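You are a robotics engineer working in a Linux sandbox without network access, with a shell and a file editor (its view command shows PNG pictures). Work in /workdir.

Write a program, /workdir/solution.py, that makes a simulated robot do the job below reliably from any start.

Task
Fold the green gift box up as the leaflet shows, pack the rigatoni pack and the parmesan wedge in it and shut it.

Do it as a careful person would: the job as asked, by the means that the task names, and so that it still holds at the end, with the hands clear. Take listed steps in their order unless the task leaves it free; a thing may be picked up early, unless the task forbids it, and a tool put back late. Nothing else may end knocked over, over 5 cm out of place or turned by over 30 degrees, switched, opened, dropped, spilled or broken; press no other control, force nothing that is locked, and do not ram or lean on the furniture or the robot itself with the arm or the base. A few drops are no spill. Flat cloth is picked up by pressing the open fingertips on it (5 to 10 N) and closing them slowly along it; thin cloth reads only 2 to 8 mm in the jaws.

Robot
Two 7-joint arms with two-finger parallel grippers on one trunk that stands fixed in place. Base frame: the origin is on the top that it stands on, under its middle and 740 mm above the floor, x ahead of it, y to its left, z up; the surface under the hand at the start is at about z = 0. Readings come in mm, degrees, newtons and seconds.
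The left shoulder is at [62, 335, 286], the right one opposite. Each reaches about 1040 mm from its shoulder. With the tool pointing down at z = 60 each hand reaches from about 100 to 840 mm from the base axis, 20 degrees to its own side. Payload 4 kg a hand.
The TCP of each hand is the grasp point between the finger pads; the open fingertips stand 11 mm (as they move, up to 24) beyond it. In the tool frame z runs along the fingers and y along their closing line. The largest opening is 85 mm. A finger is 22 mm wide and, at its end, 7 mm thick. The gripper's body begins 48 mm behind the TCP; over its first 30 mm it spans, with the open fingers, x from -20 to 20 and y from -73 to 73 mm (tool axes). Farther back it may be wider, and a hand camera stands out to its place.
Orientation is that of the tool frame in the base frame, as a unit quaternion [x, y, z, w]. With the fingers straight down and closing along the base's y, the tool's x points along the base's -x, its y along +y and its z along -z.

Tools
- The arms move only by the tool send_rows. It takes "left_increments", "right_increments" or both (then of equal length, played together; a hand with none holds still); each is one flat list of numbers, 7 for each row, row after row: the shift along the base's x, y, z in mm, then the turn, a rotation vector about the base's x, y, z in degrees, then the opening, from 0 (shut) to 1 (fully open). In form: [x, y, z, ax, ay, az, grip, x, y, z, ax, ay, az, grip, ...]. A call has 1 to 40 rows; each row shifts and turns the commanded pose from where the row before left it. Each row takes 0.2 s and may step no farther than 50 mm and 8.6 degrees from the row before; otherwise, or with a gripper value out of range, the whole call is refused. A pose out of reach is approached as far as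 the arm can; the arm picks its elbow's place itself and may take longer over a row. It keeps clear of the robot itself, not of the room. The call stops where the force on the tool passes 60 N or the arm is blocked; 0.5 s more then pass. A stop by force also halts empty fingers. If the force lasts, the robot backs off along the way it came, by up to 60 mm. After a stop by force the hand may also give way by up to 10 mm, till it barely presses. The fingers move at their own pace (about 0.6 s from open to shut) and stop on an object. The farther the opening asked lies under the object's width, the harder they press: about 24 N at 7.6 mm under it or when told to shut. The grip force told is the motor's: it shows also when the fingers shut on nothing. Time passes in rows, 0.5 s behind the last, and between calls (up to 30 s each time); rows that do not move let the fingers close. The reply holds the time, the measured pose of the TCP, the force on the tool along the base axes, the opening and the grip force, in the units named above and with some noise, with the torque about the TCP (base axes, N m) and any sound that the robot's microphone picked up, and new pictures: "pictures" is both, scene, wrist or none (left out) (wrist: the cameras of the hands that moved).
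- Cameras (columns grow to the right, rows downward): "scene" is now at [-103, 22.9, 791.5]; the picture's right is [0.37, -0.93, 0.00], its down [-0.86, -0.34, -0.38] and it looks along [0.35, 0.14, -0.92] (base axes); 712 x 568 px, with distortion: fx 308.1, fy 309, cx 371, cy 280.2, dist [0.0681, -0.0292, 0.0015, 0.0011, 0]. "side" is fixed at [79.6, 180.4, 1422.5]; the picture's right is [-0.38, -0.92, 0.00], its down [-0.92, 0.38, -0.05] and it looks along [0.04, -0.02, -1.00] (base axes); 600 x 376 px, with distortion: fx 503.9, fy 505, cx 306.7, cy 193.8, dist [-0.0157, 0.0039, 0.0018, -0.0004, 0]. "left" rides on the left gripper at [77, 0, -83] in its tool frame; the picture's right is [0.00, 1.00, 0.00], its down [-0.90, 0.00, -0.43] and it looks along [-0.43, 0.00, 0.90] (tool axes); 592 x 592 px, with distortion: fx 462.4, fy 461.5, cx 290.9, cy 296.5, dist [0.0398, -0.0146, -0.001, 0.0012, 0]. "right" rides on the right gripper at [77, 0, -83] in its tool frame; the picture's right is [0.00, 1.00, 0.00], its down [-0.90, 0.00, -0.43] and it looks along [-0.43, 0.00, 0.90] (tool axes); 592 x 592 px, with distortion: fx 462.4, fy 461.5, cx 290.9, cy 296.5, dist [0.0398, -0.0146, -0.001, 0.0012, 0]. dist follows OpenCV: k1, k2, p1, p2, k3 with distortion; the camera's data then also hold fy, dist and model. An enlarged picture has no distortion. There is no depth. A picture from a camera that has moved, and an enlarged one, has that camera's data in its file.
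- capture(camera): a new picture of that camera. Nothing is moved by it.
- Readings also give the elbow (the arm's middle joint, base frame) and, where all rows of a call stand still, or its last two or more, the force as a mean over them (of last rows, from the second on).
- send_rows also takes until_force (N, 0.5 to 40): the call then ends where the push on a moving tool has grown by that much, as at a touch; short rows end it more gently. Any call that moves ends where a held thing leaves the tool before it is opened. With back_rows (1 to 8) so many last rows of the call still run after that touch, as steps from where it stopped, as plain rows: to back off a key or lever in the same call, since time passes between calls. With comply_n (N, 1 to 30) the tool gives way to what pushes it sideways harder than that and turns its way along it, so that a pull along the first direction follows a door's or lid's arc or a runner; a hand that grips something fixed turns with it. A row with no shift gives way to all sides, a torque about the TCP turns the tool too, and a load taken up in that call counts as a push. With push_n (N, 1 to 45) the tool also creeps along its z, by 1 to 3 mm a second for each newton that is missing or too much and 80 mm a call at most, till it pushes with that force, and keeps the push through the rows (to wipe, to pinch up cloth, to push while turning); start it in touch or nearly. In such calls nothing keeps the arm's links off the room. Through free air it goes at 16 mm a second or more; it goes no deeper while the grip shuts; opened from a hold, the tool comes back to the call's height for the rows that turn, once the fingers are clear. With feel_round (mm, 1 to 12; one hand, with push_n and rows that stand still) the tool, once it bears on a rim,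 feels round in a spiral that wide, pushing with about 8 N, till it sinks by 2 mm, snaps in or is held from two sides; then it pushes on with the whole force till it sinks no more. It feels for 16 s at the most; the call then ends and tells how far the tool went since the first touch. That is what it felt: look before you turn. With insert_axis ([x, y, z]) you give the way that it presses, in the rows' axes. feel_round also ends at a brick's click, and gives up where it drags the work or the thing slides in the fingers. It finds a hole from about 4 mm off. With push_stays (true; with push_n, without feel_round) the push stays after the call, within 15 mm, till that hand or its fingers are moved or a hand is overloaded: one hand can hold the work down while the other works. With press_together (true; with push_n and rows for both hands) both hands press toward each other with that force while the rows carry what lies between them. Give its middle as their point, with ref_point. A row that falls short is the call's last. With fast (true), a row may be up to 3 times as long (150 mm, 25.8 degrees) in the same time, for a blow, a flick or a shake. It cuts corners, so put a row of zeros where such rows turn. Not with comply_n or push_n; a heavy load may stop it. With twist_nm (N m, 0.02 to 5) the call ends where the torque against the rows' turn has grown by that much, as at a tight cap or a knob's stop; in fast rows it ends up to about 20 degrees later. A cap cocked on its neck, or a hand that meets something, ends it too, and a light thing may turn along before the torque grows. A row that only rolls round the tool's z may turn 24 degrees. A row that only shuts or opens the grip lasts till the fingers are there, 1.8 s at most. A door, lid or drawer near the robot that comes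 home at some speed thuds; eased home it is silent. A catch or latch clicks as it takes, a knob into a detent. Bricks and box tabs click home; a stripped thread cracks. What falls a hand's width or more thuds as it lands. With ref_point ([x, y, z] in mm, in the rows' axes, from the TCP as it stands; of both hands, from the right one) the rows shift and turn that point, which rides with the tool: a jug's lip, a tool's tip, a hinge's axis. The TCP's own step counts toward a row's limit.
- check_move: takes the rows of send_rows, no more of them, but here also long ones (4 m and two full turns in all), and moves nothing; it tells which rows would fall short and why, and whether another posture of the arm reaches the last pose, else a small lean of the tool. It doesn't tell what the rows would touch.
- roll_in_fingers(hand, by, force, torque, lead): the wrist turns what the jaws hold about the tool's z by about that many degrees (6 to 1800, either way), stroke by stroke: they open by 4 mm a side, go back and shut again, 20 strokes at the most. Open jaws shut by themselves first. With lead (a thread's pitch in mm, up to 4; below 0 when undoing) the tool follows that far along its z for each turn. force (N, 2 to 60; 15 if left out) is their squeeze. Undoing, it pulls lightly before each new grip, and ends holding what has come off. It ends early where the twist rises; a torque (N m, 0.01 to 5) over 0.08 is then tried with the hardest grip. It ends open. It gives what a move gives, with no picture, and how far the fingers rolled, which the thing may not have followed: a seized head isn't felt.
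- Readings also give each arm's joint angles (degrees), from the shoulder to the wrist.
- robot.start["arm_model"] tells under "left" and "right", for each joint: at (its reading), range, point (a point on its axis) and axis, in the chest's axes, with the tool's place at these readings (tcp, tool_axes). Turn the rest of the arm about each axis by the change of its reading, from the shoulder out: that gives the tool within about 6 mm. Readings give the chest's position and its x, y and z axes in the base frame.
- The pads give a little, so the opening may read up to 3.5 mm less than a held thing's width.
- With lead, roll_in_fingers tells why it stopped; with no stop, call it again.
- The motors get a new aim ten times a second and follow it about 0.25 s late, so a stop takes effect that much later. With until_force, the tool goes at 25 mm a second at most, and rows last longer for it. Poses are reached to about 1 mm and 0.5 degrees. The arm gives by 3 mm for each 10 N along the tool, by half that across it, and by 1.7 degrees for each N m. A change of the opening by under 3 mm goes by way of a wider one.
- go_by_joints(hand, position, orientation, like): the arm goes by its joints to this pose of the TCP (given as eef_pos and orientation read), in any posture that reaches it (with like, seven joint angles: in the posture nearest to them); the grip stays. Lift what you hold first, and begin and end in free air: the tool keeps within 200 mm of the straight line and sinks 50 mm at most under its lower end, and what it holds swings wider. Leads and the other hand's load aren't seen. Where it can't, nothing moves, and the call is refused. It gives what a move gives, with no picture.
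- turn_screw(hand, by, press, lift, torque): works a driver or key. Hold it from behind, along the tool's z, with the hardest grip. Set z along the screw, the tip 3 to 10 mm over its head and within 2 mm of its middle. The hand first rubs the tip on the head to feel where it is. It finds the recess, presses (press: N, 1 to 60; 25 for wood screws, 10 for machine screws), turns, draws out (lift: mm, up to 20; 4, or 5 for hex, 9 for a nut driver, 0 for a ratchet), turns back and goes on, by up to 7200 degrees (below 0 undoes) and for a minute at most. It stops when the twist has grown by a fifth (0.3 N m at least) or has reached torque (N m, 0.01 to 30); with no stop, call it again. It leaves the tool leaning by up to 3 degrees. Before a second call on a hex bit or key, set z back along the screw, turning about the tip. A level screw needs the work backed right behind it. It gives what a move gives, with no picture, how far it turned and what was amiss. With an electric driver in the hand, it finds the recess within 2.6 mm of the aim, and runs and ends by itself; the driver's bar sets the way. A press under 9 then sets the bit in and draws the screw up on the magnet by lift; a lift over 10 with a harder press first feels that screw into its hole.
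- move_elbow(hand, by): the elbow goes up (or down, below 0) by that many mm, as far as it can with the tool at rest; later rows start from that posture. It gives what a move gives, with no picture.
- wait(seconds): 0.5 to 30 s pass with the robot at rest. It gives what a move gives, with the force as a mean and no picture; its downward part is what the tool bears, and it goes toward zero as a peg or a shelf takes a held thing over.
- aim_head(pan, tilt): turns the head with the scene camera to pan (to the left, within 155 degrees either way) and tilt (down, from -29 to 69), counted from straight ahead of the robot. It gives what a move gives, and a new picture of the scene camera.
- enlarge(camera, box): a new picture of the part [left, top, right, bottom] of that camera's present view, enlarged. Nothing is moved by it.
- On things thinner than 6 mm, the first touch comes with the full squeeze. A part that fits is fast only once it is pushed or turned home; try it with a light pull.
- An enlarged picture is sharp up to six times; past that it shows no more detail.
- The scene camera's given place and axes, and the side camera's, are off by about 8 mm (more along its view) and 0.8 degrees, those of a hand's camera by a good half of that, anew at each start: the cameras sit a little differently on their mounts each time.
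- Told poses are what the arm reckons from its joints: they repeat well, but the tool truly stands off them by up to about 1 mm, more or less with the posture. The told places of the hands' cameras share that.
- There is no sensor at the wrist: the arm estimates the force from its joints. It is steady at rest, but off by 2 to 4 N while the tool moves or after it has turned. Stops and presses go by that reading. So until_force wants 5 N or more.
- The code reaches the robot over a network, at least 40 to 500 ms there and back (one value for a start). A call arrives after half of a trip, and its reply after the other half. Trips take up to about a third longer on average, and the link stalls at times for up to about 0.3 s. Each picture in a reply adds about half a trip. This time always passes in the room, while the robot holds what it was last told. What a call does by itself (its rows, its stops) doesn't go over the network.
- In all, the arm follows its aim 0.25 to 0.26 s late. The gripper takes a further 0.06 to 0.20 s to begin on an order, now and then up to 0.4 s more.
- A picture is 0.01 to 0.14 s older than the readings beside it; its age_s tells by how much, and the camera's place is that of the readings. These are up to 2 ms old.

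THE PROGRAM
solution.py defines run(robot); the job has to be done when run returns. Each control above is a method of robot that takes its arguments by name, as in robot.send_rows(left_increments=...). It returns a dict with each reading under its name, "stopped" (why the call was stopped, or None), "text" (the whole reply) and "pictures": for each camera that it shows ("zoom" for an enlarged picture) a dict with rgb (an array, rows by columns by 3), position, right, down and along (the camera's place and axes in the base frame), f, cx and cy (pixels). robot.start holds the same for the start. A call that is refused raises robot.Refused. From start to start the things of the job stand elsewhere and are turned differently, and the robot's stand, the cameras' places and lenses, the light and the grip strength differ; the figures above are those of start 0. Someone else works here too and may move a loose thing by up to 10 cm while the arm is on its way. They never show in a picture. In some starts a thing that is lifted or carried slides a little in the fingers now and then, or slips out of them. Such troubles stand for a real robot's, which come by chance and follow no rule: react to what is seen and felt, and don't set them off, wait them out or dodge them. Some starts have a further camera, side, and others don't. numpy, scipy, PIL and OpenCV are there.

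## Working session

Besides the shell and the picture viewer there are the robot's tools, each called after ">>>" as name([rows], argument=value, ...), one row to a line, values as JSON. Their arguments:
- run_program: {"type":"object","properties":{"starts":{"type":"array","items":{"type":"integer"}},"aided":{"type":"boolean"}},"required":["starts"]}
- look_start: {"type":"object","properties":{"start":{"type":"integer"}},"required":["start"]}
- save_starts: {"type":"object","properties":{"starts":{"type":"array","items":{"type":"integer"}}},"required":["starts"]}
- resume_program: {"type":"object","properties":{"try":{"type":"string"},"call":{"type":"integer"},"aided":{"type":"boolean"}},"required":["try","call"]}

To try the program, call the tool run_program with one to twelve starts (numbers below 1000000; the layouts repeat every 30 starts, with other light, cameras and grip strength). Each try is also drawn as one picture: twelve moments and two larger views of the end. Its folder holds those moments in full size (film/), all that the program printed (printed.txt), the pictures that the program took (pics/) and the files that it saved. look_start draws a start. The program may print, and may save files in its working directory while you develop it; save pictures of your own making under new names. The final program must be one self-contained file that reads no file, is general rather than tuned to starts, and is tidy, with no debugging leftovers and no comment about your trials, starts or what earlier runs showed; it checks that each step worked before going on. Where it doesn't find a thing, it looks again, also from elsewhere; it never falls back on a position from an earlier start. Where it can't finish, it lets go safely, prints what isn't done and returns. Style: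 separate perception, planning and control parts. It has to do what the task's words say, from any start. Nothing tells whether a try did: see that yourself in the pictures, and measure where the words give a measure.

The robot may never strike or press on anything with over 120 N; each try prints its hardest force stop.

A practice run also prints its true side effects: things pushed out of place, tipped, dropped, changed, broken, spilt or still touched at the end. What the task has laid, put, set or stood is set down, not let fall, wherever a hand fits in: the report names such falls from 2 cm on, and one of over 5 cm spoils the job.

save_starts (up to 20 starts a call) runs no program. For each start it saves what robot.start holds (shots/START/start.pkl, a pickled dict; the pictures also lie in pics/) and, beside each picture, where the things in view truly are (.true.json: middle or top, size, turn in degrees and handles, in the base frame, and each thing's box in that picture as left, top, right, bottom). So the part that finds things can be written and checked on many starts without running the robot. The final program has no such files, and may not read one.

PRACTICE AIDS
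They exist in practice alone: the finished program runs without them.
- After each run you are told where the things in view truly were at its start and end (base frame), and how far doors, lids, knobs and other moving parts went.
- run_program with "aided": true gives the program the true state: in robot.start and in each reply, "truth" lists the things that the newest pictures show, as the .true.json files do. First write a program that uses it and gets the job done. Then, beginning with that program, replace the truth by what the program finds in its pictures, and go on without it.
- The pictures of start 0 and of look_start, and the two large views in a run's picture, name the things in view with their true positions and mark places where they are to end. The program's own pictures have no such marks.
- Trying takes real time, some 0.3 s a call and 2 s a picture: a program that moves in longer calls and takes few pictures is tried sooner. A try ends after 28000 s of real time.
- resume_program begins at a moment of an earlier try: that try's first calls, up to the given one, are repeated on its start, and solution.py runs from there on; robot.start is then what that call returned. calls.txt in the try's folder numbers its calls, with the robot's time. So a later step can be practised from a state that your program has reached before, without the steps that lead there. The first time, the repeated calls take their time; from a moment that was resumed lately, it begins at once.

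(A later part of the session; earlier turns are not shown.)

```bash
cd /workdir && wc -l src/*.py
```

```text
  206 src/control.py
   23 src/head.py
  384 src/job.py
  133 src/model.py
  246 src/plan.py
  348 src/sight.py
  489 src/steps.py
 1829 total
```

```bash
cd /workdir && cat src/plan.py
```

```text
# ---------------------------------------------------------------------------------------------
# Planning: hand poses and paths
# ---------------------------------------------------------------------------------------------
def on_flap(radius, angle):
    """(out, up) from its crease of a point on the underside of a flap folded by `angle`."""
    return np.array([radius * cosd(angle) + CARD / 2 * sind(angle),
                     radius * sind(angle) + CARD / 2 * (1 - cosd(angle))])


def lifting_arc(length, angles, squeeze):
    """(out, up) of fingers that press `squeeze` mm into a flap's edge and raise it."""
    return [on_flap(length, a) - squeeze * np.array([cosd(a), sind(a) / 2]) for a in angles]


def flap_pose(box, flap, side, out, up, aside=0.0):
    """The sides of both fingers toward the edge of a flap, `out` from its crease.
    As `aside` goes to 1 the fingers draw together on their own side, to leave room for the other hand."""
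    if flap == "inner":
        return box.pose(0.0, side * (STRIP_MIDDLE + out + HALF_PAD), up,
                        lean_v=side * 1.0, facing=side * -90.0, gap=10.0)
    _, (hinge, _), (way, _) = CREASES[flap]
    return box.pose(hinge + way * (out + HALF_PAD), side * 44.0 * aside, up,
                    lean_u=way * 1.5, lean_v=side * 4.0 * aside, facing=side * -180.0, gap=FULL_GAP - 70.0 * aside)


# For each fold angle of an ear: the height of the fingers, their leans along u and v and their facing.
# They keep the gripper's linkage off the ear's top edge. Under the lid's wing a back ear is only reached from the side.
EAR_POSTURES = {-1: ((-32, 12, -19, 0, -190), (10, 12, -21, 0, -195), (35, 17, -19, 3, -195), (60, 25, -11, 6, -190),
                     (90, 30, 0, 9, -180), (120, 22, 10, 9, -180), (155, 11, 17, 6, -180)),
                1: ((33, 27, -10, 9, -177), (60, 27, -7, 9, -178), (90, 28, -5, 9, -180), (120, 22, -10, 9, -180),
                    (155, 11, -15, 6, -180))}
FROM_THE_SIDE = (-40, 20, -7, 39, 90), (-13, 20, -5, 38, 90), (40, 20, 0, 36, 90), (115, 22, 2, 32, 150)
# Joint angles at which the wrist, not the elbow, makes the hand lean sideways.
WRIST_TURNED = [3.0, 30.0, 0.0, 138.0, -86.0, 37.0, -10.0]


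def ear_pose(box, wall, side, angle, postures=None):
    """Shut fingers against the outer face of an ear folded by `angle`; wall is 1 at the back, -1 in front."""
    angles, *columns = zip(*postures or EAR_POSTURES[wall])
    z, lean_u, lean_v, facing = (np.interp(angle, angles, column) for column in columns)
    along, outward = np.array([-wall * sind(angle), cosd(angle)]), np.array([wall * cosd(angle), sind(angle)])
    hinge = np.array([wall * (HALF_DEPTH + z * cosd(box.folds["back" if wall > 0 else "front"])), EAR_HINGE])
    u, v = hinge + 36.0 * along + (CARD / 2 + np.abs(outward) @ [HALF_PAD, 10.0]) * outward
    return box.pose(u, side * v, z, lean_u, side * lean_v, side * facing)


def straddle_pose(box, side, v, z, lean, gap, outer):
    """Fingers across a side wall, with the end of the outer or the inner pad at (v, z)."""
    half = (-1 if outer else 1) * gap / 2
    return box.pose(0.0, side * (v + half * cosd(lean)), z - half * sind(lean), 8.0, side * lean, side * -178.0, gap)


def roll_pose(box, side, u, z, lean, gap):
    """Fingers on both faces of a rolled side wall."""
    return box.pose(u, side * (HALF_WIDTH - STRIP / 2), z, lean_u=lean, facing=side * -178.0, gap=gap)


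def lid_pose(box, side, back, lid, lean=0.0, depth=-9.5, gap=0.0, du=0.0):
    """The fingers `depth` below the tuck flap's crease, with the back wall and the lid folded by these angles."""
    u = HALF_DEPTH + WALL * cosd(back) + LID * cosd(back + lid) - depth * sind(lean)
    z = CARD / 2 + WALL * sind(back) + LID * sind(back + lid) - depth * cosd(lean)
    return box.pose(u + du, side * 25.0, z, lean_u=lean, facing=side * -90.0, gap=gap)


def station(side, facing, aside=False):
    """A pose in free air beside the box, or far aside of it, where a hand waits and turns."""
    x, y, z = (310.0, 335.0, 240.0) if aside else (280.0, 210.0, 215.0)
    return hand_pose(x, side * y, z, facing=side * facing, gap=FULL_GAP * aside)


def tuck_pinch(box, side, facing, lid, lean, above=9.0, gap=0.0):
    """Fingers across the tuck flap of the standing box, their ends `above` its crease."""
    u, _, z = box.folded({"lid": lid}).spot("lid", TUCK_HINGE, 0.0)
    return box.pose(u + above * sind(lean), side * 35.0, z + above * cosd(lean), lean, side * 6.0, side * facing, gap)


def wing_pose(box, side, angle, radius=42.0):
    """Shut fingers against the outer face of a wing of the raised lid."""
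    along, outward = np.array([sind(angle), cosd(angle)]), np.array([-cosd(angle), sind(angle)])
    inward, v = [CARD / 2, WING_HINGE] + radius * along + (CARD / 2 + np.abs(outward) @ [HALF_PAD, 9.0]) * outward
    u, _, z = box.spot("lid", LID_HINGE + 63.0, 0.0, inward)
    lean_u = np.interp(angle, [0.0, 90.0, 160.0], [2.0, -5.0, -16.0])
    lean_v = np.interp(angle, [60.0, 160.0], [8.0, 13.0])
    return box.pose(u, side * v, z, lean_u, side * lean_v, side * -180.0)


def lid_held_at(box, pose):
    """The box with its lid as fingers at this pose hold it, just above the tuck flap's crease."""
    u, _, z = box.spot("back", LID_HINGE, 0.0)
    return box.folded({"lid": np.degrees(np.arctan2(pose[2] - z, box.local(pose[:2])[0] - u)) - box.folds["back"]})


def tuck_end_hook(box, side, behind, above):
    """Open fingers astride the end of the tuck flap, the farther one so far behind and above it."""
    u, _, z = box.spot("tuck", TUCK_HINGE + TUCK, 0.0)
    return box.pose(u + behind - FULL_GAP / 2, side * 38.0, z + above, -4.0, side * 10.0, side * 90.0, FULL_GAP)


def tuck_end_push(box, side, lid, ahead=0.0):
    """The sides of both fingers against the end of the tuck flap, from in front."""
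    u, _, z = box.folded({"lid": lid}).spot("tuck", TUCK_HINGE + TUCK, 0.0)
    return box.pose(u - HALF_PAD - ahead, side * 35.0, max(z - 22.0, 12.0), -6.0, side * 4.0, side * -170.0, 30.0)


def tucked_in(box):
    u, _, z = box.spot("tuck", TUCK_HINGE + TUCK, 0.0)
    return u > -HALF_DEPTH - 8.0 and z < WALL - 3.0


def lid_angle(box):
    """How far the lid has come round from lying flat behind the box: 90 is upright, 180 is shut."""
    return box.folds["back"] + box.folds["lid"]


def corner_pose(box, side, lid, tuck, on_lid, on_tuck, clear=0.0):
    """One finger end on the lid and one on the tuck flap, so far from the crease between them."""
    folded = box.folded({"lid": lid, "tuck": tuck})
    rear = folded.spot("lid", TUCK_HINGE - on_lid, 0.0, 0.0)
    front = folded.spot("tuck", TUCK_HINGE + on_tuck, 0.0, -clear)
    (u, _, z), (du, _, dz) = (rear + front) / 2, rear - front
    return box.pose(u, side * 38.0, z, np.degrees(np.arctan2(-dz, du)), side * 3.0, side * -90.0, np.hypot(du, dz))


def hook_pose(box, side, lid, lean, on_lid=12.0, gap=FULL_GAP):
    """Open fingers over the tuck flap, the farther one against the back of the lid."""
    u, _, z = box.folded({"lid": lid}).spot("lid", TUCK_HINGE - on_lid, 0.0, 0.0)
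    return box.pose(u - gap / 2 * cosd(lean), side * 38.0, z + gap / 2 * sind(lean),
                    lean, side * 3.0, side * -90.0, gap)


def profile_pose(box, side):
    """A pose from which the hand's camera sees the lid from the side."""
    x, y = np.clip([box.x + 20.0, side * box.y + 155.0], [280.0, 60.0], [340.0, 175.0])
    return hand_pose(x, side * y, 215.0, lean_y=side * 35.0, facing=side * 90.0, gap=FULL_GAP)


def wall_top_pose(box, side):
    """Open fingers on the top of a finished side wall, clear of the lid."""
    return box.pose(-2.0, side * 94.0, WALL + CARD + 1.0, lean_v=side * 21.0, facing=side * 90.0, gap=70.0)


def lid_hold_pose(box, side):
    """Shut fingers on the flat lid, leaning away from the hand at the tuck flap."""
    return box.pose(160.0, side * 32.0, 0.0, lean_v=side * 21.0, facing=side * 90.0)


def blank_shift(box, foot):
    """How far the flat blank lies from where its tuck flap can be lifted."""
    end = min(foot, 430.0) - 55.0 - 49.0 * abs(sind(box.yaw))
    return np.array([end - box.placed([TUCK_HINGE + TUCK, 0.0])[0], -box.placed([110.0, 0.0])[1]])


def drag_poses(box, shift, u):
    """The nearer hand, and from where to where it rubs over the flat card at `u`. The card slips, and lags behind."""
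    middle = box.placed([u, 0.0])
    side = LEFT if middle[1] > 0.0 else RIGHT
    start = middle - 0.2 * shift
    end = start + shift * (1.35 + 4.0 / np.linalg.norm(shift))
    near = min((start - shoulder(side)[:2], end - shoulder(side)[:2]), key=np.linalg.norm)
    heading = np.degrees(np.arctan2(near[1], near[0]))
    lean = np.degrees(np.arcsin(max(0.0, 268.0 - np.linalg.norm(near)) / WRIST_TO_TIP))
    return side, *(hand_pose(*point, HALF_PAD * sind(lean) + 1.0, lean * cosd(heading), lean * sind(heading), heading)
                   for point in (start, end))


def lookouts():
    """Pairs of poses from which the hands' cameras see what is hidden from the head's."""
    return [{side: hand_pose(x, side * y, 250.0, facing=side * facing, gap=FULL_GAP) for side in HAND}
            for x, y, facing in ((260.0, 300.0, -60.0), (360.0, 180.0, 0.0), (300.0, 220.0, -120.0))]


def calibration_poses(box):
    """Pairs of poses from which the hands' cameras see the flat blank from several sides."""
    x, y = box.placed([80.0, 0.0])
    return [{side: hand_pose(max(x + ahead, 70.0 + out), y + side * out, 215.0, facing=side * facing, gap=FULL_GAP)
             for side in HAND}
            for ahead, out, facing in ((110.0, 130.0, 0.0), (20.0, 130.0, 80.0), (90.0, 180.0, -70.0))]


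def awkwardness(side, pose, foot):
    """What speaks against a low hand pose; infinite where the arm cannot take it or would meet something."""
    def room_to_leaflet(point):
        return (foot - point[0]) * cosd(LEAFLET_LEAN) + point[2] * sind(LEAFLET_LEAN)

    wrist, twist = wrist_of(pose), abs(azimuth(side, pose) - pose[5])
    camera, *knuckles = pose[:3] + np.array([[92, 0, -107], [0, 55, -88], [0, -55, -88]]) @ tool_axes(pose).T
    if (arm_reach(side, pose) < SHORTEST_REACH + 8.0 or twist > 163.0
            or room_to_leaflet(wrist) < 70.0 or camera[2] < 42.0
            or min(np.hypot(*point[:2]) for point in (wrist, camera, camera - shoulder(side))) < 110.0):
        return np.inf
    return (np.interp(min(map(room_to_leaflet, (camera, *knuckles))), [-100.0, 20.0, 35.0], [5000.0, 15.0, 0.0])
            + np.interp(abs(wrist[1]) - WIDEST_WRIST, [-5.0, 25.0, 400.0], [0.0, 55.0, 90.0])
            + 0.1 * max(0.0, twist - 130.0))


def plan_carry(side, food, spot, goals, most_lean, foot, facing_now=None):
    """The easiest way to carry food level from `spot` to one of the `goals` {frame: cost}, as poses on the table.
    Near its own shoulder the arm only reaches down if the hand leans, which it can along the food's length."""
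    best = np.inf, None
    for turn, lean in product((0.0, 180.0), np.arange(-most_lean, most_lean + 1, 5.0)):
        def pose_at(x, y, yaw):
            height = max(food.grip_height, 3.0 + HALF_PAD * sind(abs(lean)))
            return Frame(x, y, yaw).pose(0.0, 0.0, height, lean, 0.0, turn)

        first = pose_at(spot.x, spot.y, spot.yaw)
        heading = azimuth(side, first)
        start = np.array([spot.x, spot.y, heading + wrapped(first[5] - heading) - turn])
        base = abs(lean) + awkwardness(side, pose_at(*start), foot)
        if facing_now is not None:
            base += abs(start[2] + turn - facing_now)
        for goal, half_turns in product(goals, (-1, 0, 1)):
            spin = wrapped(2 * (goal.yaw - start[2])) / 2 + 180.0 * half_turns
            cost = base + 0.05 * abs(spin) + goals[goal]
            if cost < best[0]:
                path = [pose_at(*place) for place in np.linspace(start, [goal.x, goal.y, start[2] + spin], 7)]
                cost += sum(awkwardness(side, pose, foot) for pose in path[1:])
                best = min(best, (cost, path), key=lambda plan: plan[0])
    return best[1]


def beside_box(side, box):
    return {Frame(*box.placed([1.0, side * 185.0]), box.yaw + 90.0): 0.0}


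def parking_spots(side, foot):
    """{frame: cost} of places beside the room that the folding takes up, and of some only good for a new grip."""
    best = min(330.0, foot - 80.0)
    spots = {Frame(x, side * (348.0 + 0.4 * abs(yaw)), yaw): 0.05 * (best - x) + 0.1 * abs(yaw)
             for x, yaw in product(np.linspace(best, 230.0, 4), (0.0, 20.0, -20.0, 35.0, -35.0))}
    return spots | {Frame(x, side * y, yaw): 100.0
                    for x, y, yaw in product((best, 260.0), (320.0, 250.0), (0.0, 45.0, 90.0, 135.0))}


def room_to_blank(food, spot, box, shift):
    """The least distance between the food and the flat blank while that slides by `shift`."""
    corners = spot.placed(food.outline)
    rim = np.vstack([corners, (corners + np.roll(corners, 1, axis=0)) / 2])
    points = box.local(np.vstack([rim - part * shift for part in np.linspace(0.0, 1.15, 7)]))
    return min(-cv2.pointPolygonTest(outline.astype(np.float32), tuple(point), True)
               for outline in OUTLINES.values() for point in points)


def in_the_way(food, spot):
    return np.abs(spot.placed(food.outline)[:, 1]).min() < 296.0 or abs(spot.y) < 330.0
```

```bash
cd /workdir && cat src/head.py src/control.py src/model.py
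```

```text
"""Folds the green gift box as its leaflet shows, packs the rigatoni and the parmesan and shuts it."""
import re
from collections import namedtuple
from contextlib import suppress
from itertools import product

import cv2
import numpy as np
from scipy.ndimage import map_coordinates
from scipy.optimize import least_squares
from scipy.spatial.transform import Rotation


def wrapped(degrees):
    return (degrees + 180.0) % 360.0 - 180.0


def sind(degrees):
    return np.sin(np.radians(degrees))


def cosd(degrees):
    return np.cos(np.radians(degrees))
# ---------------------------------------------------------------------------------------------
# Control: hand poses, rows, touch
# ---------------------------------------------------------------------------------------------
# A hand pose is the vector [x, y, z, lean_x, lean_y, facing, gap]: the middle between the ends of
# the fingers, the degrees by which the wrist leans toward +x and +y, the heading of the hand's
# camera (counted on without wrapping, so that the wrist never turns through its stop) and the
# opening in mm.
LEFT, RIGHT = 1, -1
HAND = {LEFT: "left", RIGHT: "right"}
FULL_GAP = 85.0
HALF_PAD = 11.0
WRIST_TO_TIP = 333.0
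SHORTEST_REACH = 250.0
# Farther out than this, the arm may come near a wall of the room.
WIDEST_WRIST, WIDEST_ELBOW = 338.0, 360.0


class Trouble(Exception):
    """A step that did not work out."""


def shoulder(side):
    return np.array([62.0, side * 335.0, 286.0])


def finger_reach(gap):
    """How far the ends of the fingers stand beyond the TCP."""
    return np.sqrt(57.15 ** 2 - (gap / 2 - 5.3) ** 2) - 33.2


def tool_axes(pose):
    lean = Rotation.from_rotvec([-pose[4], pose[3], 0.0], degrees=True)
    return (lean * Rotation.from_euler("z", pose[5], degrees=True)).as_matrix() @ np.diag([1.0, -1.0, -1.0])


def tcp_of(pose):
    return pose[:3] - tool_axes(pose)[:, 2] * finger_reach(pose[6])


def hand_pose(x, y, z, lean_x=0.0, lean_y=0.0, facing=0.0, gap=0.0):
    return np.array([x, y, z, lean_x, lean_y, facing, gap], float)


def shifted(pose, x=0.0, y=0.0, z=0.0):
    return pose + hand_pose(x, y, z)


def at_height(pose, z):
    return shifted(pose, z=z - pose[2])


def with_gap(pose, gap):
    return np.append(pose[:6], gap)


def withdrawn(pose, by):
    """The pose drawn back along the fingers."""
    return shifted(pose, *(-by * tool_axes(pose)[:, 2]))


def opened(pose, gap):
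    """The pose with another opening and the wrist where it was."""
    return withdrawn(with_gap(pose, gap), finger_reach(pose[6]) - finger_reach(gap))


def wrist_of(pose):
    return withdrawn(pose, WRIST_TO_TIP)[:3]


def arm_reach(side, pose):
    return np.linalg.norm(wrist_of(pose) - shoulder(side))


def azimuth(side, pose):
    """The heading from the shoulder to the wrist. The last joint stands at its difference to the facing."""
    x, y = (wrist_of(pose) - shoulder(side))[:2]
    return np.degrees(np.arctan2(y, x))


def posture(side, pose):
    """About the joint angles for an upright hand at this pose, with the elbow up."""
    heading = azimuth(side, pose)
    return [-side * heading, 8.0, 0.0, 127.0, 0.0, 45.0, side * (heading - pose[5])]


class Hands:
    """Moves both hands along lists of poses and keeps track of what they were last told."""

    def __init__(self, robot):
        self.robot = robot
        self.reply = robot.start
        self.clicks = 0
        self.aim = {side: self.measured(side, self._facing_by_joints(side)) for side in HAND}

    def _facing_by_joints(self, side):
        x, y = self.read(side, "eef_pos")[:2] - shoulder(side)[:2]
        return np.degrees(np.arctan2(y, x)) - side * self.read(side, "joint angles")[6]

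    def read(self, side, name):
        return np.array(self.reply[f"{HAND[side]}_{name}"], float)

    def width(self, side):
        return float(self.read(side, "grip_width"))

    def astray(self, side, like=None):
        """Whether the arm has left the posture with the elbow up and the wrist unwound, or the one given."""
        return np.abs(self.read(side, "joint angles") - (like or posture(side, self.aim[side])))[[2, 4, 6]].max() > 20.0

    def give(self, side):
        """How far the fingers stand off their aim, which tells what pushes on them."""
        return (self.measured(side) - self.aim[side])[:3]

    def measured(self, side, facing_near=None):
        axes = Rotation.from_quat(self.read(side, "orientation")).as_matrix()
        gap = float(np.clip(self.read(side, "grip_width"), 0.0, FULL_GAP))
        back = -axes[:, 2]
        lean = back[:2] / max(np.hypot(*back[:2]), 1e-9) * np.degrees(np.arccos(np.clip(back[2], -1, 1)))
        camera = Rotation.from_rotvec([lean[1], -lean[0], 0.0], degrees=True).apply(axes[:, 0])
        near = self.aim[side][5] if facing_near is None else facing_near
        facing = near + wrapped(np.degrees(np.arctan2(camera[1], camera[0])) - near)
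        return hand_pose(*(self.read(side, "eef_pos") + axes[:, 2] * finger_reach(gap)), *lean, facing, gap)

    def move(self, paths, step=45.0, turn=8.0, carrying=False, **options):
        """Plays the paths {side: pose or list of poses} together, pose by pose."""
        todo = self._subdivided(paths, step, turn)
        while len(next(iter(todo.values()))):
            rows = {f"{HAND[side]}_increments": self._rows([self.aim[side], *line[:40]]) for side, line in todo.items()}
            self.reply = self.robot.send_rows(**rows, **options)
            lines = self.reply["text"].splitlines()
            self.clicks += sum(line.count("click") for line in lines if line.startswith("heard"))
            self.aim |= {side: line[:40][-1] for side, line in todo.items()}
            stop = self.reply["stopped"]
            if not stop:
                todo = {side: line[40:] for side, line in todo.items()}
                self._check_reach(lines, todo)
                continue
            aims = {side: [aim] for side, aim in self.aim.items()}
            self.aim = {side: with_gap(self.measured(side), aim[6]) for side, aim in self.aim.items()}
            if carrying or "left the tool" not in stop:
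                raise Trouble(stop)
            row = int(re.search(r"row (\d+)", stop).group(1))
            todo = self._subdivided(aims | {side: line[row - 1:] for side, line in todo.items()}, step, turn)

    def _check_reach(self, lines, sides):
        for line in lines:
            if "out of reach" in line:
                self.aim |= {side: with_gap(self.measured(side), self.aim[side][6]) for side in sides}
                raise Trouble(line)

    def _subdivided(self, paths, step, turn):
        """The paths from the present aim on, with one pose for each row."""
        paths = {side: np.atleast_2d(path) for side, path in paths.items()}
        lines = {side: [self.aim[side]] for side in paths}
        for i in range(max(len(path) for path in paths.values())):
            legs = {side: (lines[side][-1], path[min(i, len(path) - 1)]) for side, path in paths.items()}
            count = max(self._rows_needed(a, b, step, turn) for a, b in legs.values())
            for side, (a, b) in legs.items():
                lines[side] += [a + (b - a) * k / count for k in range(1, count + 1)]
        return {side: line[1:] for side, line in lines.items()}

    @staticmethod
    def _rows_needed(a, b, step, turn):
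        angle = np.hypot(*(b - a)[3:5]) + abs(b[5] - a[5])
        way = np.linalg.norm((b - a)[:3]) + 0.42 * np.hypot(*(b - a)[3:5]) + 0.2 * abs(b[6] - a[6])
        out_before, out_after = (abs(wrist_of(pose)[1]) for pose in (a, b))
        toward_wall = out_after - out_before if out_after > WIDEST_WRIST else 0.0
        return max(1, int(np.ceil(max(way / step, angle / turn, toward_wall / 7.0) - 1e-6)))

    @staticmethod
    def _rows(poses):
        rows = []
        for a, b in zip(poses, poses[1:]):
            turn = Rotation.from_matrix(tool_axes(b) @ tool_axes(a).T).as_rotvec(degrees=True)
            rows += [*(tcp_of(b) - tcp_of(a)), *turn, np.clip(b[6] / FULL_GAP, 0.0, 1.0)]
        return [round(float(value), 4) for value in rows]

    def wait(self, seconds):
        self.reply = self.robot.wait(seconds=float(seconds))

    def raise_elbow(self, side):
        """Brings back an elbow that has swung to the side."""
        self.reply = self.robot.move_elbow(hand=HAND[side], by=60.0)
        if self.reply["stopped"]:
            self._take_up_aims()
            raise Trouble(self.reply["stopped"])

    def _take_up_aims(self):
        """After a stop, the robot goes on from where the hands are."""
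        self.aim = {side: with_gap(self.measured(side, self._facing_by_joints(side)), aim[6])
                    for side, aim in self.aim.items()}

    def go_by_joints(self, side, pose, like=None):
        """Goes through free air to the pose, with the elbow up and the wrist unwound, or in a posture `like` this."""
        pose, like = with_gap(pose, self.aim[side][6]), like or posture(side, pose)
        for _ in range(3):
            self.reply = self.robot.go_by_joints(hand=HAND[side], position=tcp_of(pose).tolist(), like=like,
                                                 orientation=Rotation.from_matrix(tool_axes(pose)).as_quat().tolist())
            self.aim[side] = pose
            if self.reply["stopped"]:
                self._take_up_aims()
                raise Trouble(self.reply["stopped"])
            if not self.astray(side, like):
                return
            log('   ASTRAY', side, self.read(side, "joint angles"), np.array(like))  # dev


# ---------------------------------------------------------------------------------------------
# The box: panels, creases and where they stand
# ---------------------------------------------------------------------------------------------
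# Box frame: the origin lies under the middle of the floor, u points to the lid, v to the left.
CARD = 3.0
HALF_DEPTH, HALF_WIDTH = 54.2, 88.2
WALL, LID, TUCK = 63.0, 104.6, 57.5
LID_HINGE = HALF_DEPTH + WALL
TUCK_HINGE = LID_HINGE + LID
EAR_HINGE, WING_HINGE = 85.0, 77.0
STRIP = 6.8
INNER_HINGE = HALF_WIDTH + WALL + STRIP
STRIP_MIDDLE = INNER_HINGE - STRIP / 2
INNER = 63.0


def _creases():
    """{panel: (parent, a point on its crease, the way the flat panel points from there)}"""
    creases = {"front": ("floor", (-HALF_DEPTH, 0.0), (-1.0, 0.0)),
               "back": ("floor", (HALF_DEPTH, 0.0), (1.0, 0.0)),
               "lid": ("back", (LID_HINGE, 0.0), (1.0, 0.0)),
               "tuck": ("lid", (TUCK_HINGE, 0.0), (1.0, 0.0))}
    for side, name in HAND.items():
        for panel, parent, v in (("front ear", "front", EAR_HINGE), ("back ear", "back", EAR_HINGE),
                                 ("wing", "lid", WING_HINGE), ("outer", "floor", HALF_WIDTH),
                                 ("strip", f"{name} outer", HALF_WIDTH + WALL),
                                 ("inner", f"{name} strip", INNER_HINGE)):
            creases[f"{name} {panel}"] = (parent, (0.0, side * v), (0.0, float(side)))
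    return creases


def _outlines():
    """{panel: corners of the flat panel}"""
    def both_sides(half):
        return half + [(u, -v) for u, v in reversed(half)]

    end = TUCK_HINGE + TUCK
    outlines = {"floor": both_sides([(-HALF_DEPTH, HALF_WIDTH), (HALF_DEPTH, HALF_WIDTH)]),
                "front": both_sides([(-LID_HINGE, EAR_HINGE), (-HALF_DEPTH, EAR_HINGE)]),
                "back": both_sides([(HALF_DEPTH, EAR_HINGE), (LID_HINGE, EAR_HINGE)]),
                "lid": both_sides([(LID_HINGE, WING_HINGE), (TUCK_HINGE, WING_HINGE)]),
                "tuck": both_sides([(TUCK_HINGE, 73.0)] + [(end - 20 + 20 * sind(a), 53 + 20 * cosd(a))
                                                          for a in (0, 30, 60, 90)])}
    ear = [(58.8, EAR_HINGE), (62.2, 135.0), (100.8, 135.0), (115.0, 109.5), (116.3, EAR_HINGE)]
    halves = {"back ear": ear, "front ear": [(-u, v) for u, v in ear],
              "wing": [(120.5, WING_HINGE), (122.0, 85.0), (126.0, 95.0), (132.5, 104.0), (141.5, 114.0),
                       (152.5, 123.0), (166.5, 132.0), (197.8, 132.0), (217.2, WING_HINGE)],
              "outer": [(-56.5, HALF_WIDTH), (-56.5, HALF_WIDTH + WALL), (56.5, HALF_WIDTH + WALL), (56.5, HALF_WIDTH)],
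              "strip": [(-56.5, HALF_WIDTH + WALL), (-52.5, INNER_HINGE), (52.5, INNER_HINGE),
                        (56.5, HALF_WIDTH + WALL)],
              "inner": [(-52.3, INNER_HINGE), (-49.3, INNER_HINGE + INNER), (49.3, INNER_HINGE + INNER),
                        (52.3, INNER_HINGE)]}
    for side, name in HAND.items():
        outlines.update({f"{name} {panel}": [(u, side * v) for u, v in half] for panel, half in halves.items()})
    return {panel: np.array(corners) for panel, corners in outlines.items()}


CREASES = _creases()
OUTLINES = _outlines()


def children(panel):
    return [name for name, (parent, _, _) in CREASES.items() if parent == panel]


def both(panel, angle):
    return {f"{name} {panel}": angle for name in HAND.values()}


class Frame:
    """A place and a heading on the table."""

    def __init__(self, x, y, yaw):
        self.x, self.y, self.yaw = float(x), float(y), float(yaw)
        self.turn = np.array([[cosd(yaw), -sind(yaw)], [sind(yaw), cosd(yaw)]])

    def placed(self, points):
        return np.asarray(points) @ self.turn.T + [self.x, self.y]

    def local(self, points):
        return (np.asarray(points) - [self.x, self.y]) @ self.turn

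    def distance(self, other):
        return np.hypot(self.x - other.x, self.y - other.y)

    def pose(self, u, v, z, lean_u=0.0, lean_v=0.0, facing=0.0, gap=0.0):
        """A hand pose given in this frame."""
        return hand_pose(*self.placed([u, v]), z, *(self.turn @ [lean_u, lean_v]), facing + self.yaw, gap)


class Box(Frame):
    """Where the box stands and how far each crease is folded, in degrees."""

    def __init__(self, x, y, yaw, folds=None):
        super().__init__(x, y, yaw)
        self.folds = {panel: 0.0 for panel in CREASES} | (folds or {})

    def moved_to(self, x, y, yaw):
        return Box(x, y, yaw, self.folds)

    def folded(self, folds):
        return Box(self.x, self.y, self.yaw, self.folds | folds)

    def frames(self):
        """{panel: 4 x 4 matrix from the flat blank's coordinates to the base frame}"""
        floor = np.eye(4)
        floor[:2, :2], floor[:2, 3] = self.turn, (self.x, self.y)
        frames = {"floor": floor}
        for panel, (parent, point, way) in CREASES.items():
            turn = np.eye(4)
            turn[:3, :3] = cv2.Rodrigues(np.array([way[1], -way[0], 0.0]) * np.radians(self.folds[panel]))[0]
            pivot = np.array([*point, CARD / 2])
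            turn[:3, 3] = pivot - turn[:3, :3] @ pivot
            frames[panel] = frames[parent] @ turn
        return frames

    def spot(self, panel, u, v, z=CARD / 2):
        """Where a point of the flat blank is now, in the box frame."""
        return (self.moved_to(0.0, 0.0, 0.0).frames()[panel] @ [u, v, z, 1.0])[:3]


# What goes into the box, in the order of packing: its outline round its centre of area, whether it is
# pale, the height of the finger ends when they grip it, the least and the most that the grip then
# reads, and the height and opening at which the fingers let go of it between the walls.
Food = namedtuple("Food", "name outline pale grip_height widths packed_height packed_gap")
FOODS = (Food("rigatoni pack", ((-54, -26), (54, -26), (54, 26), (-54, 26)), False, 7.0, (44.0, 58.0), 23.0, 60.0),
         Food("parmesan wedge", ((-39, -24), (59, -5), (59, 5), (-39, 24)), True, 4.0, (22.0, 48.0), 27.0, 54.0))
FOOD_MIDDLE = 10.0

# The leaflet stands behind the work and leans back; its lowest pictures seem to lie so far behind its foot.
LEAFLET_LEAN, LEAFLET_MARGIN = 27.0, 22.0
```

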